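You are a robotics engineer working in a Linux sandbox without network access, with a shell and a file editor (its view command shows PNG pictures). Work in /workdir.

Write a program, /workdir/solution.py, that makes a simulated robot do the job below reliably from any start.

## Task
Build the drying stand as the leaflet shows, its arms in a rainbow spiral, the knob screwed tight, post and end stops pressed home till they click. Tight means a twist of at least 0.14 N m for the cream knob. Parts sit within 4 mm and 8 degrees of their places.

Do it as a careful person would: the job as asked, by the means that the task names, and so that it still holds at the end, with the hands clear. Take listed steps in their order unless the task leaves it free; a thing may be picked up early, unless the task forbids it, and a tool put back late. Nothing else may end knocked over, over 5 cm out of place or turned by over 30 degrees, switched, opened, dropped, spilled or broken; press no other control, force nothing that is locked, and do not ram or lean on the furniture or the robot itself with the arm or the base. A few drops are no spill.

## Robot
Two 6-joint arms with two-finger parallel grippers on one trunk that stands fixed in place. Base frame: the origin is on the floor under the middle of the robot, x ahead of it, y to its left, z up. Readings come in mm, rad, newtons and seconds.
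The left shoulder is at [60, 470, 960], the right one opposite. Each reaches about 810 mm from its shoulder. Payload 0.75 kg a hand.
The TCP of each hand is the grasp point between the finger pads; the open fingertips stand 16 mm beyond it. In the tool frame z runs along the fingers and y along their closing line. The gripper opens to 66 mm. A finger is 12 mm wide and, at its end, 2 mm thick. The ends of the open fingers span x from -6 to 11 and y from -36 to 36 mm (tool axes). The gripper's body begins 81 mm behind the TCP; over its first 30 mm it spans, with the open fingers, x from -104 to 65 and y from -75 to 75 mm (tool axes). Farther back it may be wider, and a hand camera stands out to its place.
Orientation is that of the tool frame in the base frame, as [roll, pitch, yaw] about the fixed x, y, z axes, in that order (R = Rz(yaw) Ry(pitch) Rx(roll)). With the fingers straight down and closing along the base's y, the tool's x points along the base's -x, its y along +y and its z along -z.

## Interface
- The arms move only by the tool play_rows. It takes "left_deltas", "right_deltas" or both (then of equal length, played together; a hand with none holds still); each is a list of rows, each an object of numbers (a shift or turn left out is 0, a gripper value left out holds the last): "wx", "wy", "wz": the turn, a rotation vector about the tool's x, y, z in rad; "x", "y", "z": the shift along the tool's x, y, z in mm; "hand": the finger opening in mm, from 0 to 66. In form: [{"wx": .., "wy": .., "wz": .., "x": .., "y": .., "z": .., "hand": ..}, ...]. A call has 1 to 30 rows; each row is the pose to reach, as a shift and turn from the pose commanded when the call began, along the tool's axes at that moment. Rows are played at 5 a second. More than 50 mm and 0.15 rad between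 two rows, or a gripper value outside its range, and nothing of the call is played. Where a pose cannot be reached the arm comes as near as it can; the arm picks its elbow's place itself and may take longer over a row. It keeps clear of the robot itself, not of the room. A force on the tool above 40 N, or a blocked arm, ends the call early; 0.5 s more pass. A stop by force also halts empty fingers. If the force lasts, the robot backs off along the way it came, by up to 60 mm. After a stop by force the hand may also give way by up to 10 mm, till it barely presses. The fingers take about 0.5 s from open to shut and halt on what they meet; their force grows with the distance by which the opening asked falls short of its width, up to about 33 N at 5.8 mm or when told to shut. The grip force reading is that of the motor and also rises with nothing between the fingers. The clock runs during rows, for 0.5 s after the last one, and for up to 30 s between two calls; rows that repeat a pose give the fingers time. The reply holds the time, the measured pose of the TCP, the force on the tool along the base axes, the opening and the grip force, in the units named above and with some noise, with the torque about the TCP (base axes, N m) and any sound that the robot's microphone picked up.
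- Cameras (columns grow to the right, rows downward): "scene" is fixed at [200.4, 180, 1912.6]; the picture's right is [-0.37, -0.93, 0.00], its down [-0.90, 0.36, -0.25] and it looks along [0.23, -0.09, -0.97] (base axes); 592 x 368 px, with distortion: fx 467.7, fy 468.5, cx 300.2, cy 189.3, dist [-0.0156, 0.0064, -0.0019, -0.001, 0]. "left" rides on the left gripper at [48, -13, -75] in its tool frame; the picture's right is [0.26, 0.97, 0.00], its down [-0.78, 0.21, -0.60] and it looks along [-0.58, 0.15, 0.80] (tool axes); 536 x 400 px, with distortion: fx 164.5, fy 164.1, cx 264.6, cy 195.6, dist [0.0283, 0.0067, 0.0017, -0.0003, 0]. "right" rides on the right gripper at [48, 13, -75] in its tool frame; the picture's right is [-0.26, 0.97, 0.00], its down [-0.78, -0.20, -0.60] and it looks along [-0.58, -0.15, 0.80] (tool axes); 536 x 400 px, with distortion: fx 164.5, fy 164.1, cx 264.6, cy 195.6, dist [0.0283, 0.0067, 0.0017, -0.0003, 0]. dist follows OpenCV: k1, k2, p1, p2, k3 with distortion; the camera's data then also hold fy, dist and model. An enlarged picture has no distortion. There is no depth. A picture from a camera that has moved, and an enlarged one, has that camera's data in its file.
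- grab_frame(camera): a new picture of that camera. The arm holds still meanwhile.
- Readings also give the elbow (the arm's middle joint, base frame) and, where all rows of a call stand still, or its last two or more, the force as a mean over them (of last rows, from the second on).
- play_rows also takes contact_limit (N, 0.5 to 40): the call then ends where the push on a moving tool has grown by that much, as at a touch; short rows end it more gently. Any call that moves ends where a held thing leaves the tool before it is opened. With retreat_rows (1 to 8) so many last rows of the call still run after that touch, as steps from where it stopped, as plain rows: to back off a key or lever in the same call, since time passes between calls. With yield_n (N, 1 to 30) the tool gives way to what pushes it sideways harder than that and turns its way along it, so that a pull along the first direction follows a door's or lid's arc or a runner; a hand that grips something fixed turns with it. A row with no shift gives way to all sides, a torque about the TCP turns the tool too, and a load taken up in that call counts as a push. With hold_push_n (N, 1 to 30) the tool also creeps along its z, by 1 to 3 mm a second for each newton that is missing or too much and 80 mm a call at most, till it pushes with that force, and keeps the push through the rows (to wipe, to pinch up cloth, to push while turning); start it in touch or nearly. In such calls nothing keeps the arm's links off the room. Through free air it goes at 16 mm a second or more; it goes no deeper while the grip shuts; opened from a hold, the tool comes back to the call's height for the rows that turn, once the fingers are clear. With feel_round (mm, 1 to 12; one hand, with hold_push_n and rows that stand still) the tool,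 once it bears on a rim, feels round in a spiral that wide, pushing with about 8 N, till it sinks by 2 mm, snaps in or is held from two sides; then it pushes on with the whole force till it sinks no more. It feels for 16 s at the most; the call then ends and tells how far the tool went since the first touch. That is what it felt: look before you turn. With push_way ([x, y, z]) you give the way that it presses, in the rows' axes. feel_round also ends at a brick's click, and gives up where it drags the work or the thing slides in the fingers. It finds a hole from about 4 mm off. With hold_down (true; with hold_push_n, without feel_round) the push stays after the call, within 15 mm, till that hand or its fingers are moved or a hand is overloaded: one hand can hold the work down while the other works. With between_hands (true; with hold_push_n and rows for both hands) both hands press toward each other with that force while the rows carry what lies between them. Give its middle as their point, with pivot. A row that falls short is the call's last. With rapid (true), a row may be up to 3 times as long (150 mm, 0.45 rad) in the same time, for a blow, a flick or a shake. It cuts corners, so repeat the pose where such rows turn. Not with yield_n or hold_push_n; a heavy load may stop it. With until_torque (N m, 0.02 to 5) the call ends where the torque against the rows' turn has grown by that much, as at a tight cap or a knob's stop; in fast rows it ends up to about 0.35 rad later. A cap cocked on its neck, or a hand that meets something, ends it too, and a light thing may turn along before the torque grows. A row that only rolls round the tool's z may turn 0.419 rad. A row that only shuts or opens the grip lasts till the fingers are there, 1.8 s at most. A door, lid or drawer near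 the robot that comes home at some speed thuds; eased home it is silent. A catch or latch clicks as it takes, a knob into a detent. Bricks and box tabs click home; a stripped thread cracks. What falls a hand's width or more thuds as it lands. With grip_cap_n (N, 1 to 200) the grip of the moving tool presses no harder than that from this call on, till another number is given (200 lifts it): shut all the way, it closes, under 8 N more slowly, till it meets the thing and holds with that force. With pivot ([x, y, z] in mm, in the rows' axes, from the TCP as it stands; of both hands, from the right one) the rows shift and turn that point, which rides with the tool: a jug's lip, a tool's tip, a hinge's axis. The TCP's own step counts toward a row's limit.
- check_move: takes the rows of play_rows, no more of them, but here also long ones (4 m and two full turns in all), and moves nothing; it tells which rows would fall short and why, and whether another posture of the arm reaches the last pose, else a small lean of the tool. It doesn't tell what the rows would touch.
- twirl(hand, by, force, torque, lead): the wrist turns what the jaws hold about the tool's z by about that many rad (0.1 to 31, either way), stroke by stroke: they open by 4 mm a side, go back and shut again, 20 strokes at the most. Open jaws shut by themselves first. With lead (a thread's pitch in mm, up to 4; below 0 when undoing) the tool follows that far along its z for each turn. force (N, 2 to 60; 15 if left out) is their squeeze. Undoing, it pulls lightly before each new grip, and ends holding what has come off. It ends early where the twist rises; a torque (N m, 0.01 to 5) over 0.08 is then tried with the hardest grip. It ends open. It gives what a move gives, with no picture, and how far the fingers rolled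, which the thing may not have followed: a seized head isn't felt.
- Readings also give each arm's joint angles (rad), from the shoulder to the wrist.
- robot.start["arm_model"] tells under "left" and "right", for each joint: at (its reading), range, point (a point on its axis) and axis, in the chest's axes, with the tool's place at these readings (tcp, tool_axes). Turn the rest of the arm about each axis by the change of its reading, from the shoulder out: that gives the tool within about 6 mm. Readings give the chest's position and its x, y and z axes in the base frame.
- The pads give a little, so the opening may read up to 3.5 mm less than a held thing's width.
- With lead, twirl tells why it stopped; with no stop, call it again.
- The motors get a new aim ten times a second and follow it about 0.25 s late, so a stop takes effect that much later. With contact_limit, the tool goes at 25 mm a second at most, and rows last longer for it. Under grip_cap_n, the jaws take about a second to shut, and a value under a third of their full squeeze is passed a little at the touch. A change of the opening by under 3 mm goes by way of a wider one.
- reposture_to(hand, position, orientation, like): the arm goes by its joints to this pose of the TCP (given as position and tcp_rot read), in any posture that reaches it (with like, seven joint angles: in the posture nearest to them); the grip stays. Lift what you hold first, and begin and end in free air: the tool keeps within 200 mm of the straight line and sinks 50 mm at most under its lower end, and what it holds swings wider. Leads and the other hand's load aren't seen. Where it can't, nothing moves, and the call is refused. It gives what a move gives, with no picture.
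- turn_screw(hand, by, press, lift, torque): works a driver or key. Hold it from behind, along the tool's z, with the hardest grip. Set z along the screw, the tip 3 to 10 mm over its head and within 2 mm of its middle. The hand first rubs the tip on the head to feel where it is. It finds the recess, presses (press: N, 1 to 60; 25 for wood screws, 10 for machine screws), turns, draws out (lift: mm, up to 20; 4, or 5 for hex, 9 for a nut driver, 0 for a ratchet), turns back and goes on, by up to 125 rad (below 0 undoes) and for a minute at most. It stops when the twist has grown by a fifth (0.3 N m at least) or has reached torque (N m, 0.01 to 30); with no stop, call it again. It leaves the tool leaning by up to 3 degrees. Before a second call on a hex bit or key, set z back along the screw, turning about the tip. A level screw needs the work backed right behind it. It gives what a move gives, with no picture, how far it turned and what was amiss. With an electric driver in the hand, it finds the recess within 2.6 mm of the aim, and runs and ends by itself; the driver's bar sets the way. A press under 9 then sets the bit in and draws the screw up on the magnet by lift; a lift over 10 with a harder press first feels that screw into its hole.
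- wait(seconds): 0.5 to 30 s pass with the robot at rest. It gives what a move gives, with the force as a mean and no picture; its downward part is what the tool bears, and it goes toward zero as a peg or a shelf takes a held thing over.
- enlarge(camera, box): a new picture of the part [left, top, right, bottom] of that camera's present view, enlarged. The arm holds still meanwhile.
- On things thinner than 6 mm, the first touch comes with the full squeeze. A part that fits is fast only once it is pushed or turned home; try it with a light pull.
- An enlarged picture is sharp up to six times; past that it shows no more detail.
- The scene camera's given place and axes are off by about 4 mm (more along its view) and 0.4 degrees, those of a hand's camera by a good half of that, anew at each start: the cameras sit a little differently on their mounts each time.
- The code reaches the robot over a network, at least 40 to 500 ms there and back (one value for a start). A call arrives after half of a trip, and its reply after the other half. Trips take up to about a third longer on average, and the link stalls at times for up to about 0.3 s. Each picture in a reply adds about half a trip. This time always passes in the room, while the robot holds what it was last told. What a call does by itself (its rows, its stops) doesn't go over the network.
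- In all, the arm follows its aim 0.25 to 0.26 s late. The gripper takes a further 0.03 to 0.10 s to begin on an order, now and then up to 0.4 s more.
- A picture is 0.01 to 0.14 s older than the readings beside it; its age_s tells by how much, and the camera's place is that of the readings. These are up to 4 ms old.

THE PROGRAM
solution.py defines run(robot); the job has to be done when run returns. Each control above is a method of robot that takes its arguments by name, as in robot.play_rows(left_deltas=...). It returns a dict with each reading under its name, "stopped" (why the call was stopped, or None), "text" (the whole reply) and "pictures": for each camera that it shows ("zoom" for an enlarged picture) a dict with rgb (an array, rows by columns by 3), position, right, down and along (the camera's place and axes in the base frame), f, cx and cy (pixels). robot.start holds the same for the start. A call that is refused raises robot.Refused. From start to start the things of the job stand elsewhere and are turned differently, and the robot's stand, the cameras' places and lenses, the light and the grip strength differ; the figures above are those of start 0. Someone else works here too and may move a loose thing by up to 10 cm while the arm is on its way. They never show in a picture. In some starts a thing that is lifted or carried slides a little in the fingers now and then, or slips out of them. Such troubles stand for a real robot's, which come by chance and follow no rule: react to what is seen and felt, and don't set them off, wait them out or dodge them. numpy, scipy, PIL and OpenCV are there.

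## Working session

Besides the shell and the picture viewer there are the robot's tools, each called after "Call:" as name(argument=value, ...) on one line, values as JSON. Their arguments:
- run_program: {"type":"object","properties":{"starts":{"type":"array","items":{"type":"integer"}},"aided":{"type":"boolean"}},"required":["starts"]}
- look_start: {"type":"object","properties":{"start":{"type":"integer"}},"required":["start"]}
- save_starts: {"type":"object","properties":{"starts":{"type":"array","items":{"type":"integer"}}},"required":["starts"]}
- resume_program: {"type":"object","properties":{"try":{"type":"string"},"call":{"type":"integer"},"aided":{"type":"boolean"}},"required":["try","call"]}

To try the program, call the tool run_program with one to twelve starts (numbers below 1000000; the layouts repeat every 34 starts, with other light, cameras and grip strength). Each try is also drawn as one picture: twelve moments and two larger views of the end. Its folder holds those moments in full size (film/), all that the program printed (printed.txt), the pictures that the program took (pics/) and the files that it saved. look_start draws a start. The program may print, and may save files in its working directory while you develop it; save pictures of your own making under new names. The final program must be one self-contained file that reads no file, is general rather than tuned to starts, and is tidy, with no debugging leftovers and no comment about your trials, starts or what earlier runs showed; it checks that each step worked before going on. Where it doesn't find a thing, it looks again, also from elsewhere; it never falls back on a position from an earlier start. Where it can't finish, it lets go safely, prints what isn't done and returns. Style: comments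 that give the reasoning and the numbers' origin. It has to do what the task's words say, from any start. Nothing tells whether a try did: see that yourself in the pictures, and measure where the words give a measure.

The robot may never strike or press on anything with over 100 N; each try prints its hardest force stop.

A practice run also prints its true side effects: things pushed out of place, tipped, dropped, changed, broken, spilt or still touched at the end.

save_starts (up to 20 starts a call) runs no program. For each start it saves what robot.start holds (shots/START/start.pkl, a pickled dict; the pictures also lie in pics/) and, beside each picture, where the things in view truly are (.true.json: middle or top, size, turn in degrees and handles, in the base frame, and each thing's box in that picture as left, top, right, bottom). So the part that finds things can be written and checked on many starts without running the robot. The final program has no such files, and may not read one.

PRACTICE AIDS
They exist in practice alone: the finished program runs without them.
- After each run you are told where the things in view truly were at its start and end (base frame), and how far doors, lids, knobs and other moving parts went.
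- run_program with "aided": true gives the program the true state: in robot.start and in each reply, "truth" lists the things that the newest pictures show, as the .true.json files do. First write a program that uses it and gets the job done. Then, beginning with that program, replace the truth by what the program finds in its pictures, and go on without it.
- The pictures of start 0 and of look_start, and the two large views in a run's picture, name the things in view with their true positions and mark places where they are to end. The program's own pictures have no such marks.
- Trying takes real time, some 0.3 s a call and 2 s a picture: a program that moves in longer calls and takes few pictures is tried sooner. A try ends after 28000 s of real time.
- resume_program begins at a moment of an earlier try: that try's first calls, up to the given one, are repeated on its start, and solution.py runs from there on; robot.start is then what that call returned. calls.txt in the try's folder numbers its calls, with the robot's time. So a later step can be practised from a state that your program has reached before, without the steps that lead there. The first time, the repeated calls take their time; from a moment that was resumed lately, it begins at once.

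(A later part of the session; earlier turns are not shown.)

Call:
run_program(starts=[20,21,22,23,24,25,26,27,28,29,30,31])

```text
start 20: the program ran to its end; ended at 1787 s after 1170 calls; force stops 0; side effects: none; picture: runs/070_start20/film.png
truly, at the start (base frame, mm): cream stand foot middle [546.0, -18.0, 756.0], turned -97.0 degrees; white drip dish middle [601.0, 342.0, 745.0], turned 135.0 degrees; white sleeve middle [504.0, 179.0, 766.0], turned 89.0 degrees; red stand arm middle [395.0, -280.0, 747.0], turned -90.0 degrees; orange stand arm middle [330.0, 260.0, 747.0], turned 90.0 degrees; yellow stand arm middle [460.0, -280.0, 747.0], turned -90.0 degrees; green stand arm middle [441.0, 347.0, 747.0], turned -56.0 degrees; blue stand arm middle [318.0, -236.0, 747.0], turned -84.0 degrees; purple stand arm middle [408.0, 142.0, 747.0], turned -7.0 degrees; steel collar middle [451.0, -165.0, 740.0], turned 122.0 degrees; steel post middle [330.0, -17.0, 755.0], turned 177.0 degrees; white end stop middle [518.0, -175.0, 746.0], turned 76.0 degrees; white end stop middle [535.0, -260.0, 746.0], turned -90.0 degrees; white end stop middle [535.0, -310.0, 746.0], turned -90.0 degrees; white end stop middle [595.0, -210.0, 746.0], turned -90.0 degrees; white end stop middle [595.0, -260.0, 746.0], turned -90.0 degrees
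truly, at the end (base frame, mm): cream stand foot middle [440.0, -602.0, 750.0], turned -40.0 degrees; white drip dish middle [440.0, -603.0, 779.0], turned 95.0 degrees; white sleeve middle [440.0, -602.0, 803.0], turned 46.0 degrees; red stand arm middle [447.0, -548.0, 844.0], turned 83.0 degrees; orange stand arm middle [396.0, -569.0, 862.0], turned 143.0 degrees; yellow stand arm middle [389.0, -624.0, 879.0], turned -157.0 degrees; green stand arm middle [434.0, -657.0, 897.0], turned -96.0 degrees; purple stand arm middle [490.0, -579.0, 932.0], turned 25.0 degrees; white end stop middle [544.0, -554.0, 943.0], turned -129.0 degrees; white end stop middle [334.0, -647.0, 891.0], turned -161.0 degrees; white end stop middle [455.0, -488.0, 856.0], turned -107.0 degrees; white end stop middle [348.0, -533.0, 874.0], turned -68.0 degrees; cream knob middle [440.0, -602.0, 961.0], turned 76.0 degrees; yellow sock middle [505.0, 544.0, 755.0], its own corners (two of the hem, then the upper outer ends) [[526.0, 573.0, 737.0], [497.0, 496.0, 738.0], [511.0, 497.0, 746.0], [449.0, 519.0, 752.0]], the middle of its top edge [502.0, 571.0, 762.0], 31% lying open; yellow sock middle [511.0, 622.0, 753.0], its own corners (two of the hem, then the upper outer ends) [[580.0, 625.0, 740.0], [487.0, 651.0, 756.0], [493.0, 615.0, 736.0], [488.0, 574.0, 738.0]], the middle of its top edge [544.0, 612.0, 767.0], 32% lying open; blue sock tray middle [510.0, 575.0, 750.0], turned 90.0 degrees
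The drying stand is built.

start 21: the program ran to its end; ended at 308 s after 200 calls; force stops 0; side effects: none; picture: runs/070_start21/film.png
truly, at the start (base frame, mm): cream stand foot middle [445.0, -60.0, 756.0], turned -90.0 degrees; white drip dish middle [531.0, 313.0, 745.0], turned 57.0 degrees; white sleeve middle [633.0, 99.0, 742.0], turned -96.0 degrees; red stand arm middle [358.0, -330.0, 747.0], turned 87.0 degrees; orange stand arm middle [396.0, 54.0, 747.0], turned -13.0 degrees; yellow stand arm middle [410.0, -330.0, 747.0], turned -90.0 degrees; green stand arm middle [437.0, 165.0, 747.0], turned -39.0 degrees; blue stand arm middle [263.0, -300.0, 747.0], turned 104.0 degrees; purple stand arm middle [345.0, 210.0, 747.0], turned 90.0 degrees; steel collar middle [585.0, -151.0, 740.0], turned -84.0 degrees; steel post middle [280.0, -67.0, 755.0], turned 176.0 degrees; white end stop middle [442.0, -216.0, 746.0], turned 105.0 degrees; white end stop middle [465.0, -307.0, 746.0], turned -52.0 degrees; white end stop middle [455.0, -381.0, 746.0], turned -30.0 degrees; white end stop middle [545.0, -260.0, 746.0], turned -90.0 degrees; white end stop middle [545.0, -310.0, 746.0], turned -90.0 degrees
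truly, at the end (base frame, mm): cream stand foot middle [407.0, -680.0, 750.0], turned -99.0 degrees; white drip dish middle [531.0, 313.0, 745.0], turned 57.0 degrees; white sleeve middle [633.0, 99.0, 742.0], turned -96.0 degrees; red stand arm middle [485.0, -399.0, 747.0], turned 59.0 degrees; orange stand arm middle [396.0, 54.0, 747.0], turned -14.0 degrees; yellow stand arm middle [510.0, -213.0, 747.0], turned -120.0 degrees; blue stand arm middle [606.0, -614.0, 741.0], turned -60.0 degrees; steel collar middle [585.0, -151.0, 740.0], turned -84.0 degrees; steel post middle [372.0, -308.0, 743.0], turned 175.0 degrees; white end stop middle [337.0, -7.0, 746.0], turned 115.0 degrees; white end stop middle [465.0, -307.0, 746.0], turned -52.0 degrees; white end stop middle [455.0, -381.0, 746.0], turned -30.0 degrees; white end stop middle [545.0, -260.0, 746.0], turned -90.0 degrees; white end stop middle [545.0, -310.0, 746.0], turned -90.0 degrees; white end stop middle [538.0, -392.0, 746.0], turned -20.0 degrees; cream knob middle [555.0, -496.0, 746.0], turned -128.0 degrees
Giving up: the post is out of reach.
Not done: the post is not in its place; the dish is not in its place; the sleeve is not in its place; the red is not in its place; the orange is not in its place; the yellow is not in its place; the green is not in its place; the blue is not in its place; the purple is not in its place; the collar is not in its place; the knob is not in its place; the red arm's stop is not in its place; the orange arm's stop is not in its place; the yellow arm's stop is not in its place; the green arm's stop is not in its place; the blue arm's stop is not in its place; the purple arm's stop is not in its place.

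start 22: the program ran to its end; ended at 1261 s after 703 calls; force stops 0; side effects: none; picture: runs/070_start22/film.png
truly, at the start (base frame, mm): cream stand foot middle [535.0, 149.0, 756.0], turned 67.0 degrees; white drip dish middle [589.0, 494.0, 745.0], turned -180.0 degrees; white sleeve middle [419.0, 462.0, 766.0], turned -27.0 degrees; red stand arm middle [395.0, -180.0, 747.0], turned -90.0 degrees; orange stand arm middle [335.0, 310.0, 747.0], turned 94.0 degrees; yellow stand arm middle [460.0, -180.0, 747.0], turned -90.0 degrees; green stand arm middle [460.0, 360.0, 747.0], turned 90.0 degrees; blue stand arm middle [287.0, -158.0, 747.0], turned 99.0 degrees; purple stand arm middle [395.0, 360.0, 747.0], turned 90.0 degrees; steel collar middle [380.0, -307.0, 740.0], turned -4.0 degrees; steel post middle [330.0, 83.0, 755.0], turned 177.0 degrees; white end stop middle [556.0, -101.0, 746.0], turned 82.0 degrees; white end stop middle [535.0, -160.0, 746.0], turned -90.0 degrees; white end stop middle [535.0, -210.0, 746.0], turned -90.0 degrees; white end stop middle [595.0, -110.0, 746.0], turned -90.0 degrees; white end stop middle [595.0, -160.0, 746.0], turned -90.0 degrees
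truly, at the end (base frame, mm): cream stand foot middle [454.0, -511.0, 750.0], turned 111.0 degrees; white drip dish middle [454.0, -512.0, 779.0], turned -14.0 degrees; white sleeve middle [453.0, -511.0, 803.0], turned 156.0 degrees; red stand arm middle [489.0, -469.0, 842.0], turned 50.0 degrees; orange stand arm middle [335.0, 310.0, 747.0], turned 94.0 degrees; yellow stand arm middle [306.0, -528.0, 741.0], turned 89.0 degrees; green stand arm middle [460.0, 360.0, 747.0], turned 90.0 degrees; blue stand arm middle [287.0, -158.0, 747.0], turned 98.0 degrees; purple stand arm middle [395.0, 360.0, 747.0], turned 90.0 degrees; steel collar middle [309.0, -63.0, 740.0], turned -30.0 degrees; steel post middle [454.0, -511.0, 853.0], turned -70.0 degrees; white end stop middle [556.0, -101.0, 746.0], turned 81.0 degrees; white end stop middle [535.0, -160.0, 746.0], turned -90.0 degrees; white end stop middle [535.0, -210.0, 746.0], turned -90.0 degrees; white end stop middle [595.0, -110.0, 746.0], turned -90.0 degrees; white end stop middle [595.0, -160.0, 746.0], turned -90.0 degrees
Giving up: the orange is out of reach.
Not done: the orange is not in its place; the yellow is not in its place; the green is not in its place; the blue is not in its place; the purple is not in its place; the collar is not in its place; the knob is not in its place; the red arm's stop is not in its place; the orange arm's stop is not in its place; the yellow arm's stop is not in its place; the green arm's stop is not in its place; the blue arm's stop is not in its place; the purple arm's stop is not in its place.

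start 23: the program ran to its end; ended at 1548 s after 1038 calls; force stops 0; side effects: none; picture: runs/070_start23/film.png
truly, at the start (base frame, mm): cream stand foot middle [586.0, 189.0, 756.0], turned -95.0 degrees; white drip dish middle [645.0, 449.0, 745.0], turned -155.0 degrees; white sleeve middle [662.0, 37.0, 766.0], turned -32.0 degrees; red stand arm middle [445.0, -180.0, 747.0], turned -90.0 degrees; orange stand arm middle [377.0, 345.0, 747.0], turned -76.0 degrees; yellow stand arm middle [510.0, -180.0, 747.0], turned -90.0 degrees; green stand arm middle [456.0, 195.0, 747.0], turned -94.0 degrees; blue stand arm middle [351.0, -231.0, 747.0], turned -105.0 degrees; purple stand arm middle [445.0, 360.0, 747.0], turned 90.0 degrees; steel collar middle [456.0, -12.0, 740.0], turned 38.0 degrees; steel post middle [380.0, 83.0, 755.0], turned 177.0 degrees; white end stop middle [585.0, -110.0, 746.0], turned -90.0 degrees; white end stop middle [585.0, -160.0, 746.0], turned -90.0 degrees; white end stop middle [585.0, -210.0, 746.0], turned -90.0 degrees; white end stop middle [645.0, -110.0, 746.0], turned -90.0 degrees; white end stop middle [645.0, -160.0, 746.0], turned -90.0 degrees
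truly, at the end (base frame, mm): cream stand foot middle [467.0, -487.0, 750.0], turned -100.0 degrees; white drip dish middle [467.0, -487.0, 779.0], turned -159.0 degrees; white sleeve middle [468.0, -487.0, 803.0], turned 5.0 degrees; red stand arm middle [519.0, -467.0, 844.0], turned 22.0 degrees; orange stand arm middle [474.0, -433.0, 861.0], turned 83.0 degrees; yellow stand arm middle [423.0, -455.0, 879.0], turned 144.0 degrees; green stand arm middle [417.0, -508.0, 898.0], turned -158.0 degrees; blue stand arm middle [459.0, -541.0, 915.0], turned -99.0 degrees; purple stand arm middle [509.0, -524.0, 933.0], turned -42.0 degrees; steel collar middle [468.0, -487.0, 945.0], turned -7.0 degrees; white end stop middle [554.0, -564.0, 945.0], turned -128.0 degrees; white end stop middle [481.0, -373.0, 873.0], turned -122.0 degrees; white end stop middle [361.0, -531.0, 909.0], turned -118.0 degrees; white end stop middle [449.0, -601.0, 927.0], turned -126.0 degrees; white end stop middle [374.0, -420.0, 891.0], turned -75.0 degrees; white end stop middle [574.0, -445.0, 855.0], turned -10.0 degrees
The drying stand is built.

start 24: the program ran to its end; ended at 2158 s after 1406 calls; force stops 0; side effects: none; picture: runs/070_start24/film.png
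truly, at the start (base frame, mm): cream stand foot middle [514.0, 67.0, 756.0], turned 85.0 degrees; white drip dish middle [565.0, 325.0, 745.0], turned -90.0 degrees; white sleeve middle [714.0, 223.0, 760.0], turned -160.0 degrees; red stand arm middle [395.0, -280.0, 747.0], turned -90.0 degrees; orange stand arm middle [330.0, 260.0, 747.0], turned 90.0 degrees; yellow stand arm middle [460.0, -280.0, 747.0], turned -90.0 degrees; green stand arm middle [460.0, 260.0, 747.0], turned 90.0 degrees; blue stand arm middle [330.0, -280.0, 747.0], turned -90.0 degrees; purple stand arm middle [411.0, 240.0, 747.0], turned 93.0 degrees; steel collar middle [465.0, -399.0, 740.0], turned -22.0 degrees; steel post middle [330.0, -17.0, 755.0], turned 177.0 degrees; white end stop middle [491.0, -154.0, 746.0], turned -148.0 degrees; white end stop middle [535.0, -260.0, 746.0], turned -90.0 degrees; white end stop middle [535.0, -310.0, 746.0], turned -90.0 degrees; white end stop middle [595.0, -210.0, 746.0], turned -90.0 degrees; white end stop middle [595.0, -260.0, 746.0], turned -90.0 degrees
truly, at the end (base frame, mm): cream stand foot middle [437.0, -609.0, 750.0], turned 113.0 degrees; white drip dish middle [438.0, -608.0, 779.0], turned -51.0 degrees; white sleeve middle [437.0, -609.0, 803.0], turned 88.0 degrees; red stand arm middle [469.0, -564.0, 844.0], turned 54.0 degrees; orange stand arm middle [414.0, -558.0, 862.0], turned 115.0 degrees; yellow stand arm middle [382.0, -604.0, 879.0], turned 175.0 degrees; green stand arm middle [404.0, -653.0, 897.0], turned -127.0 degrees; purple stand arm middle [492.0, -617.0, 933.0], turned -9.0 degrees; white end stop middle [368.0, -701.0, 909.0], turned 137.0 degrees; white end stop middle [551.0, -626.0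, 945.0], turned 148.0 degrees; white end stop middle [323.0, -599.0, 891.0], turned -146.0 degrees; white end stop middle [270.0, -690.0, 740.0], turned 61.0 degrees; white end stop middle [505.0, -515.0, 856.0], turned -100.0 degrees; white end stop middle [713.0, -555.0, 739.0], turned -20.0 degrees; yellow sock middle [505.0, 544.0, 755.0], its own corners (two of the hem, then the upper outer ends) [[527.0, 572.0, 737.0], [498.0, 496.0, 738.0], [511.0, 497.0, 746.0], [449.0, 519.0, 752.0]], the middle of its top edge [502.0, 570.0, 762.0], 31% lying open; yellow sock middle [511.0, 621.0, 753.0], its own corners (two of the hem, then the upper outer ends) [[581.0, 625.0, 740.0], [487.0, 651.0, 756.0], [493.0, 614.0, 736.0], [488.0, 574.0, 738.0]], the middle of its top edge [544.0, 612.0, 767.0], 32% lying open
Not done: the orange arm's stop is not in its place; the blue arm's stop is not in its place.

start 25: the program ran to its end; ended at 1577 s after 1054 calls; force stops 0; side effects: none; picture: runs/070_start25/film.png
truly, at the start (base frame, mm): cream stand foot middle [522.0, 82.0, 756.0], turned -150.0 degrees; white drip dish middle [538.0, 436.0, 745.0], turned -16.0 degrees; white sleeve middle [625.0, 284.0, 742.0], turned 90.0 degrees; red stand arm middle [345.0, -230.0, 747.0], turned -90.0 degrees; orange stand arm middle [260.0, 363.0, 747.0], turned 74.0 degrees; yellow stand arm middle [420.0, -231.0, 747.0], turned -111.0 degrees; green stand arm middle [354.0, 102.0, 747.0], turned -101.0 degrees; blue stand arm middle [275.0, -193.0, 747.0], turned -108.0 degrees; purple stand arm middle [345.0, 310.0, 747.0], turned 90.0 degrees; steel collar middle [394.0, -118.0, 740.0], turned 164.0 degrees; steel post middle [280.0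, 33.0, 755.0], turned 177.0 degrees; white end stop middle [474.0, -129.0, 746.0], turned -139.0 degrees; white end stop middle [485.0, -210.0, 746.0], turned -90.0 degrees; white end stop middle [485.0, -260.0, 746.0], turned -90.0 degrees; white end stop middle [545.0, -160.0, 746.0], turned -90.0 degrees; white end stop middle [545.0, -210.0, 746.0], turned -90.0 degrees
truly, at the end (base frame, mm): cream stand foot middle [443.0, -542.0, 750.0], turned -152.0 degrees; white drip dish middle [443.0, -542.0, 779.0], turned -59.0 degrees; white sleeve middle [443.0, -542.0, 803.0], turned 154.0 degrees; red stand arm middle [490.0, -570.0, 844.0], turned -31.0 degrees; orange stand arm middle [490.0, -514.0, 861.0], turned 30.0 degrees; yellow stand arm middle [442.0, -487.0, 879.0], turned 91.0 degrees; green stand arm middle [395.0, -515.0, 897.0], turned 150.0 degrees; blue stand arm middle [395.0, -569.0, 915.0], turned -150.0 degrees; purple stand arm middle [440.0, -597.0, 933.0], turned -93.0 degrees; steel collar middle [444.0, -541.0, 945.0], turned 75.0 degrees; steel post middle [443.0, -542.0, 853.0], turned -91.0 degrees; white end stop middle [441.0, -427.0, 891.0], turned -83.0 degrees; white end stop middle [343.0, -599.0, 926.0], turned -152.0 degrees; white end stop middle [342.0, -485.0, 909.0], turned -130.0 degrees; white end stop middle [542.0, -484.0, 873.0], turned -110.0 degrees; cream knob middle [443.0, -542.0, 961.0], turned -96.0 degrees
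The drying stand is built.

start 26: the program ran to its end; ended at 280 s after 172 calls; force stops 0; side effects: none; picture: runs/070_start26/film.png
truly, at the start (base frame, mm): cream stand foot middle [544.0, 121.0, 756.0], turned 96.0 degrees; white drip dish middle [473.0, 518.0, 745.0], turned -53.0 degrees; white sleeve middle [510.0, 321.0, 766.0], turned -15.0 degrees; red stand arm middle [345.0, -130.0, 747.0], turned -90.0 degrees; orange stand arm middle [280.0, 410.0, 747.0], turned 90.0 degrees; yellow stand arm middle [410.0, -130.0, 747.0], turned -90.0 degrees; green stand arm middle [414.0, 128.0, 747.0], turned -83.0 degrees; blue stand arm middle [280.0, -130.0, 747.0], turned -90.0 degrees; purple stand arm middle [356.0, 331.0, 747.0], turned -97.0 degrees; steel collar middle [459.0, -302.0, 738.0], turned 122.0 degrees; steel post middle [280.0, 133.0, 755.0], turned 176.0 degrees; white end stop middle [475.0, -26.0, 746.0], turned -141.0 degrees; white end stop middle [485.0, -110.0, 746.0], turned -90.0 degrees; white end stop middle [452.0, -205.0, 746.0], turned -172.0 degrees; white end stop middle [545.0, -60.0, 746.0], turned -90.0 degrees; white end stop middle [545.0, -110.0, 746.0], turned -90.0 degrees
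truly, at the end (base frame, mm): cream stand foot middle [544.0, 121.0, 756.0], turned 96.0 degrees; white drip dish middle [473.0, 518.0, 745.0], turned -53.0 degrees; white sleeve middle [510.0, 321.0, 766.0], turned -15.0 degrees; red stand arm middle [500.0, -209.0, 747.0], turned -91.0 degrees; orange stand arm middle [280.0, 410.0, 747.0], turned 90.0 degrees; yellow stand arm middle [293.0, -509.0, 741.0], turned 119.0 degrees; green stand arm middle [414.0, 128.0, 747.0], turned -83.0 degrees; blue stand arm middle [280.0, -130.0, 747.0], turned -90.0 degrees; purple stand arm middle [356.0, 331.0, 747.0], turned -97.0 degrees; steel collar middle [459.0, -302.0, 738.0], turned 122.0 degrees; steel post middle [280.0, 133.0, 755.0], turned 176.0 degrees; white end stop middle [475.0, -26.0, 746.0], turned -141.0 degrees; white end stop middle [485.0, -110.0, 746.0], turned -90.0 degrees; white end stop middle [452.0, -205.0, 746.0], turned -172.0 degrees; white end stop middle [545.0, -60.0, 746.0], turned -90.0 degrees; white end stop middle [545.0, -110.0, 746.0], turned -90.0 degrees
Giving up: no place is free for the green.
Not done: the foot is not in its place; the post is not in its place; the dish is not in its place; the sleeve is not in its place; the red is not in its place; the orange is not in its place; the yellow is not in its place; the green is not in its place; the blue is not in its place; the purple is not in its place; the collar is not in its place; the knob is not in its place; the red arm's stop is not in its place; the orange arm's stop is not in its place; the yellow arm's stop is not in its place; the green arm's stop is not in its place; the blue arm's stop is not in its place; the purple arm's stop is not in its place.

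start 27: the program ran to its end; ended at 1537 s after 1062 calls; force stops 0; side effects: none; picture: runs/070_start27/film.png
truly, at the start (base frame, mm): cream stand foot middle [465.0, -67.0, 756.0], turned -90.0 degrees; white drip dish middle [626.0, 349.0, 745.0], turned 79.0 degrees; white sleeve middle [505.0, 181.0, 766.0], turned 88.0 degrees; red stand arm middle [395.0, -230.0, 747.0], turned -90.0 degrees; orange stand arm middle [330.0, 310.0, 747.0], turned 90.0 degrees; yellow stand arm middle [460.0, -230.0, 747.0], turned -90.0 degrees; green stand arm middle [460.0, 310.0, 747.0], turned 90.0 degrees; blue stand arm middle [295.0, -281.0, 747.0], turned -108.0 degrees; purple stand arm middle [395.0, 310.0, 747.0], turned 90.0 degrees; steel collar middle [347.0, -119.0, 740.0], turned -76.0 degrees; steel post middle [330.0, 33.0, 755.0], turned 176.0 degrees; white end stop middle [535.0, -160.0, 746.0], turned -90.0 degrees; white end stop middle [535.0, -210.0, 746.0], turned -90.0 degrees; white end stop middle [535.0, -260.0, 746.0], turned -90.0 degrees; white end stop middle [595.0, -160.0, 746.0], turned -90.0 degrees; white end stop middle [595.0, -210.0, 746.0], turned -90.0 degrees
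truly, at the end (base frame, mm): cream stand foot middle [456.0, -513.0, 750.0], turned -110.0 degrees; white drip dish middle [457.0, -514.0, 779.0], turned 50.0 degrees; white sleeve middle [456.0, -514.0, 803.0], turned 60.0 degrees; red stand arm middle [493.0, -554.0, 844.0], turned -48.0 degrees; orange stand arm middle [510.0, -502.0, 862.0], turned 12.0 degrees; yellow stand arm middle [473.0, -461.0, 879.0], turned 72.0 degrees; green stand arm middle [418.0, -473.0, 897.0], turned 134.0 degrees; blue stand arm middle [403.0, -527.0, 914.0], turned -165.0 degrees; purple stand arm middle [440.0, -566.0, 933.0], turned -106.0 degrees; steel collar middle [455.0, -514.0, 945.0], turned -104.0 degrees; white end stop middle [491.0, -404.0, 891.0], turned -114.0 degrees; white end stop middle [345.0, -543.0, 925.0], turned -148.0 degrees; white end stop middle [376.0, -430.0, 908.0], turned -103.0 degrees; white end stop middle [569.0, -490.0, 874.0], turned -132.0 degrees; white end stop middle [423.0, -624.0, 944.0], turned -130.0 degrees; white end stop middle [533.0, -599.0, 856.0], turned -144.0 degrees
The drying stand is built.

start 28: the program ran to its end; ended at 1476 s after 1001 calls; force stops 0; side effects: none; picture: runs/070_start28/film.png
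truly, at the start (base frame, mm): cream stand foot middle [467.0, 89.0, 756.0], turned -42.0 degrees; white drip dish middle [581.0, 421.0, 745.0], turned -119.0 degrees; white sleeve middle [624.0, 39.0, 766.0], turned 23.0 degrees; red stand arm middle [395.0, -230.0, 747.0], turned -90.0 degrees; orange stand arm middle [311.0, 357.0, 747.0], turned 127.0 degrees; yellow stand arm middle [460.0, -230.0, 747.0], turned -90.0 degrees; green stand arm middle [443.0, 275.0, 747.0], turned -88.0 degrees; blue stand arm middle [325.0, -170.0, 747.0], turned -91.0 degrees; purple stand arm middle [395.0, 310.0, 747.0], turned 90.0 degrees; steel collar middle [356.0, -330.0, 740.0], turned 161.0 degrees; steel post middle [330.0, 33.0, 755.0], turned 177.0 degrees; white end stop middle [535.0, -160.0, 746.0], turned -90.0 degrees; white end stop middle [535.0, -210.0, 746.0], turned -90.0 degrees; white end stop middle [535.0, -260.0, 746.0], turned -90.0 degrees; white end stop middle [595.0, -160.0, 746.0], turned -90.0 degrees; white end stop middle [595.0, -210.0, 746.0], turned -90.0 degrees
truly, at the end (base frame, mm): cream stand foot middle [476.0, -508.0, 750.0], turned 1.0 degrees; white drip dish middle [477.0, -508.0, 779.0], turned -16.0 degrees; white sleeve middle [477.0, -508.0, 803.0], turned -80.0 degrees; red stand arm middle [503.0, -460.0, 844.0], turned 61.0 degrees; orange stand arm middle [448.0, -461.0, 861.0], turned 122.0 degrees; yellow stand arm middle [421.0, -510.0, 879.0], turned -178.0 degrees; green stand arm middle [450.0, -556.0, 897.0], turned -119.0 degrees; blue stand arm middle [505.0, -555.0, 914.0], turned -59.0 degrees; purple stand arm middle [532.0, -507.0, 932.0], turned 1.0 degrees; white end stop middle [532.0, -407.0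, 856.0], turned -94.0 degrees; white end stop middle [361.0, -512.0, 891.0], turned -119.0 degrees; white end stop middle [416.0, -410.0, 873.0], turned -160.0 degrees; white end stop middle [592.0, -506.0, 941.0], turned -102.0 degrees; cream knob middle [476.0, -508.0, 962.0], turned 29.0 degrees; yellow sock middle [505.0, 594.0, 755.0], its own corners (two of the hem, then the upper outer ends) [[527.0, 622.0, 737.0], [498.0, 546.0, 738.0], [511.0, 547.0, 746.0], [449.0, 569.0, 752.0]], the middle of its top edge [502.0, 620.0, 762.0], 31% lying open; yellow sock middle [511.0, 671.0, 753.0], its own corners (two of the hem, then the upper outer ends) [[581.0, 675.0, 740.0], [487.0, 701.0, 756.0], [493.0, 664.0, 736.0], [488.0, 624.0, 738.0]], the middle of its top edge [544.0, 662.0, 767.0], 32% lying open
The drying stand is built.

start 29: the program ran to its end; ended at 2045 s after 1119 calls; force stops 0; side effects: none; picture: runs/070_start29/film.png
truly, at the start (base frame, mm): cream stand foot middle [464.0, 105.0, 756.0], turned -32.0 degrees; white drip dish middle [552.0, 539.0, 745.0], turned -5.0 degrees; white sleeve middle [667.0, 478.0, 760.0], turned 152.0 degrees; red stand arm middle [395.0, -130.0, 747.0], turned -90.0 degrees; orange stand arm middle [334.0, 384.0, 747.0], turned 101.0 degrees; yellow stand arm middle [460.0, -130.0, 747.0], turned -90.0 degrees; green stand arm middle [460.0, 410.0, 747.0], turned 90.0 degrees; blue stand arm middle [330.0, -130.0, 747.0], turned -90.0 degrees; purple stand arm middle [395.0, 410.0, 747.0], turned 90.0 degrees; steel collar middle [461.0, -256.0, 740.0], turned 119.0 degrees; steel post middle [330.0, 133.0, 755.0], turned 176.0 degrees; white end stop middle [535.0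, -60.0, 746.0], turned -90.0 degrees; white end stop middle [535.0, -110.0, 746.0], turned -90.0 degrees; white end stop middle [535.0, -160.0, 746.0], turned -90.0 degrees; white end stop middle [595.0, -60.0, 746.0], turned -90.0 degrees; white end stop middle [595.0, -110.0, 746.0], turned -90.0 degrees
truly, at the end (base frame, mm): cream stand foot middle [461.0, -482.0, 750.0], turned -24.0 degrees; white drip dish middle [460.0, -482.0, 779.0], turned 170.0 degrees; white sleeve middle [462.0, -482.0, 803.0], turned 59.0 degrees; red stand arm middle [505.0, -449.0, 844.0], turned 37.0 degrees; orange stand arm middle [454.0, -427.0, 861.0], turned 97.0 degrees; yellow stand arm middle [410.0, -460.0, 879.0], turned 157.0 degrees; green stand arm middle [416.0, -514.0, 897.0], turned -144.0 degrees; blue stand arm middle [467.0, -537.0, 914.0], turned -84.0 degrees; purple stand arm middle [511.0, -506.0, 932.0], turned -25.0 degrees; steel collar middle [461.0, -483.0, 946.0], turned 100.0 degrees; white end stop middle [355.0, -436.0, 891.0], turned -132.0 degrees; white end stop middle [553.0, -413.0, 856.0], turned -160.0 degrees; white end stop middle [447.0, -368.0, 873.0], turned -109.0 degrees; white end stop middle [368.0, -550.0, 908.0], turned -178.0 degrees; white end stop middle [565.0, -532.0, 942.0], turned -38.0 degrees; cream knob middle [461.0, -482.0, 962.0], turned 150.0 degrees
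The drying stand is built.

start 30: the program ran to its end; ended at 1765 s after 1042 calls; force stops 0; side effects: none; picture: runs/070_start30/film.png
truly, at the start (base frame, mm): cream stand foot middle [549.0, 159.0, 756.0], turned 119.0 degrees; white drip dish middle [615.0, 425.0, 745.0], turned -90.0 degrees; red stand arm middle [445.0, -180.0, 747.0], turned -90.0 degrees; orange stand arm middle [380.0, 360.0, 747.0], turned 90.0 degrees; yellow stand arm middle [510.0, -180.0, 747.0], turned -90.0 degrees; green stand arm middle [510.0, 360.0, 747.0], turned 90.0 degrees; blue stand arm middle [380.0, -180.0, 747.0], turned -90.0 degrees; purple stand arm middle [445.0, 360.0, 747.0], turned 90.0 degrees; steel collar middle [523.0, -319.0, 740.0], turned 15.0 degrees; steel post middle [380.0, 83.0, 755.0], turned 177.0 degrees; white end stop middle [585.0, -110.0, 746.0], turned -90.0 degrees; white end stop middle [585.0, -160.0, 746.0], turned -90.0 degrees; white end stop middle [585.0, -210.0, 746.0], turned -90.0 degrees; white end stop middle [645.0, -110.0, 746.0], turned -90.0 degrees; white end stop middle [645.0, -160.0, 746.0], turned -90.0 degrees; white end stop middle [678.0, -355.0, 740.0], turned -76.0 degrees
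truly, at the end (base frame, mm): cream stand foot middle [465.0, -534.0, 750.0], turned -178.0 degrees; white drip dish middle [465.0, -534.0, 779.0], turned -160.0 degrees; white sleeve middle [465.0, -534.0, 803.0], turned 140.0 degrees; red stand arm middle [488.0, -484.0, 844.0], turned 65.0 degrees; orange stand arm middle [433.0, -489.0, 861.0], turned 125.0 degrees; yellow stand arm middle [410.0, -540.0, 879.0], turned -174.0 degrees; green stand arm middle [441.0, -584.0, 897.0], turned -116.0 degrees; blue stand arm middle [494.0, -580.0, 914.0], turned -57.0 degrees; purple stand arm middle [520.0, -533.0, 932.0], turned 2.0 degrees; steel collar middle [465.0, -534.0, 946.0], turned 9.0 degrees; white end stop middle [580.0, -531.0, 941.0], turned -133.0 degrees; white end stop middle [398.0, -440.0, 873.0], turned -107.0 degrees; white end stop middle [350.0, -546.0, 891.0], turned -72.0 degrees; white end stop middle [513.0, -430.0, 856.0], turned -163.0 degrees; yellow sock middle [555.0, 644.0, 755.0], its own corners (two of the hem, then the upper outer ends) [[577.0, 672.0, 737.0], [548.0, 596.0, 738.0], [561.0, 597.0, 746.0], [499.0, 619.0, 752.0]], the middle of its top edge [552.0, 670.0, 762.0], 31% lying open; blue sock tray middle [560.0, 675.0, 750.0], turned 90.0 degrees
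The drying stand is built.

start 31: the program ran to its end; ended at 1693 s after 1078 calls; force stops 0; side effects: none; picture: runs/070_start31/film.png
truly, at the start (base frame, mm): cream stand foot middle [540.0, 9.0, 756.0], turned 57.0 degrees; white drip dish middle [614.0, 382.0, 745.0], turned 76.0 degrees; white sleeve middle [533.0, 177.0, 766.0], turned -17.0 degrees; red stand arm middle [395.0, -230.0, 747.0], turned -90.0 degrees; orange stand arm middle [274.0, 346.0, 746.0], turned -91.0 degrees; yellow stand arm middle [460.0, -230.0, 747.0], turned -90.0 degrees; green stand arm middle [471.0, 230.0, 747.0], turned 104.0 degrees; blue stand arm middle [330.0, -230.0, 747.0], turned -90.0 degrees; purple stand arm middle [395.0, 310.0, 747.0], turned 90.0 degrees; steel collar middle [430.0, -336.0, 740.0], turned -158.0 degrees; steel post middle [330.0, 33.0, 755.0], turned 176.0 degrees; white end stop middle [535.0, -160.0, 746.0], turned -90.0 degrees; white end stop middle [535.0, -210.0, 746.0], turned -90.0 degrees; white end stop middle [535.0, -260.0, 746.0], turned -90.0 degrees; white end stop middle [595.0, -160.0, 746.0], turned -90.0 degrees; white end stop middle [595.0, -210.0, 746.0], turned -90.0 degrees
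truly, at the end (base frame, mm): cream stand foot middle [476.0, -559.0, 750.0], turned 28.0 degrees; white drip dish middle [475.0, -559.0, 779.0], turned -178.0 degrees; white sleeve middle [476.0, -559.0, 803.0], turned 8.0 degrees; red stand arm middle [521.0, -589.0, 844.0], turned -33.0 degrees; orange stand arm middle [524.0, -533.0, 862.0], turned 28.0 degrees; yellow stand arm middle [476.0, -504.0, 879.0], turned 89.0 degrees; green stand arm middle [429.0, -530.0, 897.0], turned 148.0 degrees; blue stand arm middle [426.0, -584.0, 915.0], turned -153.0 degrees; purple stand arm middle [470.0, -614.0, 933.0], turned -96.0 degrees; steel collar middle [476.0, -559.0, 945.0], turned 164.0 degrees; white end stop middle [377.0, -499.0, 909.0], turned -116.0 degrees; white end stop middle [373.0, -611.0, 926.0], turned -143.0 degrees; white end stop middle [478.0, -444.0, 892.0], turned 18.0 degrees; cream knob middle [476.0, -559.0, 961.0], turned -117.0 degrees; yellow sock middle [505.0, 594.0, 755.0], its own corners (two of the hem, then the upper outer ends) [[527.0, 622.0, 737.0], [498.0, 546.0, 738.0], [511.0, 547.0, 746.0], [449.0, 569.0, 752.0]], the middle of its top edge [502.0, 620.0, 762.0], 31% lying open; yellow sock middle [511.0, 671.0, 753.0], its own corners (two of the hem, then the upper outer ends) [[581.0, 675.0, 740.0], [487.0, 701.0, 756.0], [493.0, 664.0, 736.0], [488.0, 624.0, 738.0]], the middle of its top edge [544.0, 662.0, 767.0], 32% lying open
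The drying stand is built.
```

```bash
cd /workdir; awk '{print $1,$4,$8,$9}' /tmp/memlog | sort -k3 -n | head -3; grep "TROUBLE\|UNDONE\|END real\|blocked" runs/070_*/log.txt | cut -c10-170
```

```text
17:35:55 2756 1227 2.17
17:36:25 2626 1358 1.79
17:34:55 2589 1395 3.62
start20/log.txt:1170 UNDONE []
start20/log.txt:1170 END real 2380 clock 1786.80
start21/log.txt: 188 TROUBLE the post slipped from the fingers
start21/log.txt: 198 TROUBLE the post is out of reach
start21/log.txt: 198 TROUBLE the post is out of reach
start21/log.txt: 198 TROUBLE the post is out of reach
start21/log.txt: 198 TROUBLE the post is out of reach
start21/log.txt: 198 TROUBLE the post is out of reach
start21/log.txt: 198 TROUBLE the post is out of reach
start21/log.txt: 198 TROUBLE the post is out of reach
start21/log.txt: 200 UNDONE ['the post is not in its place', 'the dish is not in its place', 'the sleeve is not in its place', 'the red is not in its place', 'th
start21/log.txt: 200 END real 546 clock 307.90
start22/log.txt: 235 TROUBLE the orange is nowhere to be seen
start22/log.txt: 319 TROUBLE the orange is nowhere to be seen
start22/log.txt: 403 TROUBLE the orange is nowhere to be seen
start22/log.txt: 418 TROUBLE the collar is not where it was
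start22/log.txt: 701 TROUBLE the orange is out of reach
start22/log.txt: 701 TROUBLE the orange is out of reach
start22/log.txt: 701 TROUBLE the orange is out of reach
start22/log.txt: 701 TROUBLE the orange is out of reach
start22/log.txt: 701 TROUBLE the orange is out of reach
start22/log.txt: 701 TROUBLE the orange is out of reach
start22/log.txt: 701 TROUBLE the orange is out of reach
start22/log.txt: 701 TROUBLE the orange is out of reach
start22/log.txt: 703 UNDONE ['the orange is not in its place', 'the yellow is not in its place', 'the green is not in its place', 'the blue is not in its place',
start22/log.txt: 703 END real 1383 clock 1260.70
start23/log.txt:1038 UNDONE []
start23/log.txt:1038 END real 2127 clock 1548.20
start24/log.txt:  79 TROUBLE the collar slipped from the fingers
start24/log.txt: 414 TROUBLE the red sticks on its way down
start24/log.txt: 418 TROUBLE the red is not where it was
start24/log.txt:1032 TROUBLE the fingers missed the orange arm's stop
start24/log.txt:1035 TROUBLE the orange arm's stop is not where it was
start24/log.txt:1044 TROUBLE the orange arm's stop is out of reach
start24/log.txt:1044 TROUBLE the orange arm's stop is out of reach
start24/log.txt:1044 TROUBLE the orange arm's stop is out of reach
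start24/log.txt:1044 TROUBLE the orange arm's stop is out of reach
start24/log.txt:1044 TROUBLE the orange arm's stop is out of reach
start24/log.txt:1044 TROUBLE the orange arm's stop is out of reach
start24/log.txt:1157 TROUBLE the blue arm's stop is not where it was
start24/log.txt:1250 TROUBLE the blue arm's stop is nowhere to be seen
start24/log.txt:1296 TROUBLE the blue arm's stop is out of reach
start24/log.txt:1296 TROUBLE the blue arm's stop is out of reach
start24/log.txt:1296 TROUBLE the blue arm's stop is out of reach
start24/log.txt:1296 TROUBLE the blue arm's stop is out of reach
start24/log.txt:1296 TROUBLE the blue arm's stop is out of reach
start24/log.txt:1296 TROUBLE the blue arm's stop is out of reach
start24/log.txt:1327 TROUBLE the purple arm's stop doesn't go in
start24/log.txt:1368 TROUBLE the purple arm's stop doesn't go in
start24/log.txt:1404 TROUBLE the orange arm's stop is out of reach
start24/log.txt:1404 TROUBLE the orange arm's stop is out of reach
start24/log.txt:1404 TROUBLE the orange arm's stop is out of reach
start24/log.txt:1404 TROUBLE the orange arm's stop is out of reach
start24/log.txt:1404 TROUBLE the orange arm's stop is out of reach
start24/log.txt:1404 TROUBLE the orange arm's stop is out of reach
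start24/log.txt:1404 TROUBLE the orange arm's stop is out of reach
start24/log.txt:1404 TROUBLE the orange arm's stop is out of reach
start24/log.txt:1404 TROUBLE the blue arm's stop is out of reach
start24/log.txt:1404 TROUBLE the blue arm's stop is out of reach
start24/log.txt:1404 TROUBLE the blue arm's stop is out of reach
start24/log.txt:1404 TROUBLE the blue arm's stop is out of reach
start24/log.txt:1404 TROUBLE the blue arm's stop is out of reach
start24/log.txt:1404 TROUBLE the blue arm's stop is out of reach
start24/log.txt:1404 TROUBLE the blue arm's stop is out of reach
start24/log.txt:1404 TROUBLE the blue arm's stop is out of reach
start24/log.txt:1406 UNDONE ["the orange arm's stop is not in its place", "the blue arm's stop is not in its place"]
start24/log.txt:1406 END real 2925 clock 2158.40
start25/log.txt: 820 TROUBLE the yellow arm's stop is not where it was
start25/log.txt: 983 TROUBLE the purple arm's stop sits on top of its peg
start25/log.txt:1054 UNDONE []
start25/log.txt:1054 END real 2068 clock 1577.30
start26/log.txt: 169 TROUBLE no place is free for the green
start26/log.txt: 170 TROUBLE no place is free for the green
start26/log.txt: 170 TROUBLE no place is free for the green
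start26/log.txt: 170 TROUBLE no place is free for the green
start26/log.txt: 170 TROUBLE no place is free for the green
start26/log.txt: 170 TROUBLE no place is free for the green
start26/log.txt: 170 TROUBLE no place is free for the green
start26/log.txt: 170 TROUBLE no place is free for the green
start26/log.txt: 172 UNDONE ['the foot is not in its place', 'the post is not in its place', 'the dish is not in its place', 'the sleeve is not in its place', 't
start26/log.txt: 172 END real 476 clock 280.00
start27/log.txt:1062 UNDONE []
start27/log.txt:1062 END real 2113 clock 1536.70
start28/log.txt: 967 TROUBLE the purple arm's stop doesn't go in
start28/log.txt:1001 UNDONE []
start28/log.txt:1001 END real 1767 clock 1476.10
start29/log.txt:1119 UNDONE []
start29/log.txt:1119 END real 2531 clock 2044.80
start30/log.txt:1005 TROUBLE the purple arm's stop doesn't go in
start30/log.txt:1042 UNDONE []
start30/log.txt:1042 END real 1973 clock 1765.10
start31/log.txt: 111 TROUBLE the yellow slipped from the fingers
start31/log.txt: 781 TROUBLE the red arm's stop doesn't go in
start31/log.txt:1078 UNDONE []
start31/log.txt:1078 END real 2318 clock 1692.40
```

```bash
cd /workdir; grep -v "move \|settle\|stud" runs/070_start21/log.txt | cut -c1-170 | head -120
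```

```text
  65 mount [-0.3 -0.1 -0.0 0.3 1.5 0.3] [0.5 0.3 0.3 0.7 1.0 0.5]
  65 mount [0.0 0.2 -0.2 0.4 -0.8 0.5] [0.6 0.5 0.3 0.6 0.9 0.7]
  65 found foot 0.64 [439.5 -59.7 730.0] 0.54
  65 found dish 0.80 [524.4 313.6 735.4] 1.68
  65 found purple 0.80 [339.2 155.5 731.9] 2.08
  65 found orange 0.77 [336.5 66.7 731.2] 0.35
  65 found red 0.74 [351.6 -385.7 730.1] 0.88
  65 found green 0.74 [387.8 199.3 731.2] 0.56
  65 found blue 0.73 [271.8 -354.0 730.4] 1.72
  65 found yellow 0.72 [406.0 -275.2 729.8] 0.89
  65 found foot 0.78 [438.7 -59.5 735.9] 0.14
  65 found dish 0.92 [521.6 313.9 736.0] 0.13
  65 found purple 0.81 [337.2 154.8 736.0] 0.14
  65 found orange 0.81 [334.9 66.5 736.0] 0.12
  65 found yellow 0.80 [405.3 -274.7 736.1] 0.05
  65 found green 0.80 [385.9 198.7 736.2] 0.03
  65 found red 0.80 [351.3 -385.0 735.7] 0.02
  65 found blue 0.76 [272.1 -353.4 736.0] 0.03
  65 found cradle 0.79 [274.0 -60.0 736.8] 0.24
  65 found post 0.75 [272.9 39.1 754.5] 89.91
  65 rejected post 0.68 [676.6 -147.3 734.2]
  65 rejected post 0.53 [274.4 -156.7 754.8]
  65 rejected post 0.44 [209.9 349.6 733.1]
  65 found knob 0.71 [551.2 -489.4 734.2] 18.57
  65 found collar 0.66 [579.1 -148.8 735.7] 0.03
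  65 found red arm's stop 0.79 [534.0 -390.3 734.9] 0.01
  65 found orange arm's stop 0.75 [539.9 -258.6 734.9] 0.01
  65 found yellow arm's stop 0.75 [451.0 -380.0 734.9] 0.01
  65 found green arm's stop 0.75 [460.4 -306.1 734.9] 0.01
  65 found blue arm's stop 0.75 [436.9 -215.4 734.9] 0.04
  65 found purple arm's stop 0.71 [540.2 -308.3 735.0] 0.01
  65 found sleeve 0.68 [655.5 97.4 741.8] 90.14
  66 CHECKPOINT surveyed clock 80.50 real 290
  66 lane [439.2 -59.5 392.7 -175.9 304.9 -456.6 406.6 -675.8] ['red', 'yellow', 'blue', "blue arm's stop"]
  69   look_at red 0.73 0.73 [-0.0 -0.5 0.7] [0.9 -1.7 0.1]
  71   look_at red 0.73 0.73 [-0.1 0.2 -0.0] [-0.1 1.7 0.0]
  73   look_at red 0.71 0.69 [0.1 -0.0 -0.1] [0.1 -0.1 0.0]
  74   closed 7.90
  76   hold red 0.71 [-0.6 -1.5 1.2 -0.4 1.3 0.6] 7.90
  78   hold red 0.71 [-0.0 1.1 -0.5 0.2 -0.1 -0.5] 7.90
  83   look_at red 0.68 0.68 [-0.6 0.3 1.0] [0.0 0.0 -0.1]
  83 lane [439.2 -59.5 392.7 -175.9 304.9 -456.6 406.6 -675.8] ['yellow', 'blue', "blue arm's stop"]
  85   look_at yellow 0.78 0.78 [-0.1 0.1 1.3] [-0.2 -0.7 -0.0]
  87   look_at yellow 0.77 0.78 [-0.0 -0.0 -0.3] [0.1 0.7 -0.0]
  90   look_at yellow 0.77 0.77 [0.1 0.1 0.1] [-0.3 0.1 -0.0]
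  91   closed 7.90
  93   hold yellow 0.79 [0.4 -0.4 0.2 -0.2 -0.5 -0.2] 7.90
  95   hold yellow 0.79 [-0.2 -0.1 -0.3 0.1 0.0 -0.2] 7.90
 100   look_at yellow 0.71 0.71 [0.1 0.6 0.9] [0.1 0.2 0.1]
 100 lane [439.2 -59.5 392.7 -175.9 304.9 -456.6 406.6 -675.8] ['blue', "blue arm's stop"]
 102   look_at blue 0.77 0.77 [-0.2 0.1 0.5] [0.2 -1.0 0.2]
 104   look_at blue 0.72 0.69 [0.0 0.1 -0.2] [0.4 0.1 -0.1]
 108   look_at blue 0.69 0.67 [0.1 0.0 0.2] [0.1 -0.1 -0.0]
 109   closed 7.90
 111   hold blue 0.70 [0.3 1.7 -1.1 0.7 -0.3 -0.4] 7.90
 114   hold blue 0.71 [0.8 -2.0 1.7 -0.4 -0.5 0.3] 7.90
 119   look_at blue 0.73 0.73 [1.6 1.0 0.7] [-0.1 -0.1 0.1]
 119 lane [439.2 -59.5 392.7 -175.9 304.9 -456.6 406.6 -675.8] ["blue arm's stop"]
 121   look_at blue arm's stop 0.89 0.89 [0.3 0.2 -0.7] [0.0 -0.1 -0.8]
 123   look_at blue arm's stop 0.78 0.81 [0.1 0.1 -0.8] [-0.0 0.1 -1.8]
 126   look_at blue arm's stop 0.77 0.85 [-0.2 -0.1 0.7] [0.0 -0.1 6.6]
 127   closed 17.60
 129   hold blue arm's stop 0.80 [-1.6 -0.0 -0.7 1.3 1.2 -0.2] 16.90
 131   hold blue arm's stop 0.79 [-0.3 -0.3 0.2 -0.0 0.1 0.0] 16.90
 136   look_at blue arm's stop 0.84 0.84 [-0.7 -0.7 -1.4] [0.0 -0.2 3.5]
 136 lane [439.2 -59.5 392.7 -175.9 304.9 -456.6 406.6 -675.8] []
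 136 slide right 0.02 [439.2 -59.5 736.0] [392.7 -175.9 736.0]
 138   look_at foot 0.84 0.84 [0.1 0.3 -0.4] [-0.0 -0.1 -3.6]
 140   look_at foot 0.81 0.81 [0.1 0.1 -0.3] [0.0 -0.0 0.2]
 143   look_at foot 0.81 0.85 [0.1 0.0 -0.2] [-0.0 0.0 2.3]
 144   closed 33.50
 145    drag [-46.8 -116.7 0.8] 1.07 [6.5 11.8 -0.3] 31.00 4.62
 149   look_at foot 0.81 0.81 [2.4 1.9 0.1] [0.1 -0.2 -13.9]
 150   socket [(np.float64(0.88), np.float64(-40.2)), (np.float64(0.88), np.float64(-40.2)), (np.float64(0.88), np.float64(-40.2)), (np.float64(0.88), np.float64(-40.2)),
 150 lane [395.2 -168.8 392.7 -175.9 304.9 -456.6 406.6 -675.8] []
 150 slide right 0.32 [395.2 -168.8 736.1] [305.4 -455.0 736.0]
 152   look_at foot 0.84 0.84 [0.0 0.1 -0.1] [0.0 0.0 -0.2]
 154   look_at foot 0.81 0.80 [-0.1 -0.0 -0.0] [-0.1 -0.0 -0.2]
 156   look_at foot 0.82 0.83 [0.0 -0.0 -0.1] [0.0 0.0 0.1]
 157   closed 35.60
 159    drag [-89.7 -286.6 0.2] 0.23 [6.9 7.3 -2.9] 35.60 0.35
 163   look_at foot 0.85 0.85 [0.3 0.3 -0.3] [0.1 -0.3 2.1]
 164   socket [(np.float64(0.78), np.float64(-38.4)), (np.float64(0.78), np.float64(-38.4)), (np.float64(0.78), np.float64(-38.4)), (np.float64(0.79), np.float64(-38.3)),
 164 lane [306.1 -454.2 306.1 -454.2 306.1 -454.2 406.6 -675.8] []
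 164 slide right 0.33 [306.1 -454.2 735.7] [406.6 -675.8 730.0]
 166   look_at foot 0.80 0.80 [-0.0 -0.1 0.1] [-0.0 -0.0 -0.0]
 168   look_at foot 0.77 0.77 [0.1 -0.1 -0.0] [-0.0 -0.0 0.2]
 170   look_at foot 0.76 0.75 [0.1 0.0 0.0] [0.0 -0.0 0.1]
 171   closed 31.00
 172    drag [100.3 -221.1 -5.8] -0.19 [-7.0 7.4 -6.3] 31.00 -2.19
 176   look_at foot 0.78 0.78 [-0.2 -0.0 -0.3] [-0.1 -0.1 0.1]
 177   socket [(np.float64(0.72), np.float64(-38.6)), (np.float64(0.73), np.float64(-38.5)), (np.float64(0.73), np.float64(-38.5)), (np.float64(0.73), np.float64(-38.6)),
 177 lane [406.4 -678.4 406.4 -678.4 406.4 -678.4 406.6 -675.8] []
 177 STEP post
 177 fetch post 2.88 None
 179   look_at post 0.79 0.79 [0.2 -0.3 -0.2] [0.3 -0.2 -0.0]
 181   look_at post 0.76 0.73 [-0.0 0.2 -0.2] [0.1 -0.3 -0.0]
 183   look_at post 0.69 0.62 [0.1 0.7 -0.1] [-0.7 0.1 0.1]
 184   closed 15.10
 186   hold post 0.71 [0.2 0.3 -0.5 0.0 0.6 -0.1] 15.10
 187 CHECKPOINT post held clock 256.20 real 479
 187   lookout [25.0 0.0 12.0]
 187   lookout [-20.0 34.6 12.0]
 188 REPLY stopped in row 17 (right hand): the held thing left the tool
 188 TROUBLE the post slipped from the fingers
 189    renewed [-0.3 0.2 -0.8 4.0 0.7 -0.6] [-0.7 -1.1 -0.4]
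 198 found cradle 0.57 [321.1 -511.4 732.5] 0.03
 198 rejected cradle 0.53 [250.2 -382.6 732.4]
 198 rejected cradle 0.50 [479.5 -465.6 733.1]
 198 rejected cradle 0.47 [336.0 -467.0 732.6]
 198 rejected cradle 0.46 [321.1 -467.2 732.5]
 198 found post 0.60 [225.3 -475.8 741.5] 88.91
 198 rejected post 0.49 [218.9 -295.7 737.7]
 198 rejected post 0.48 [220.3 -273.2 739.9]
 198 rejected post 0.47 [221.2 -324.1 740.3]
 198 rejected post 0.47 [221.8 -248.4 740.3]
 198 rejected post 0.45 [221.7 -220.3 740.7]
 198 rejected post 0.45 [217.5 -310.9 736.1]
 198 rejected post 0.45 [220.6 -204.2 739.6]
 198 rejected post 0.44 [222.1 -233.3 741.0]
```

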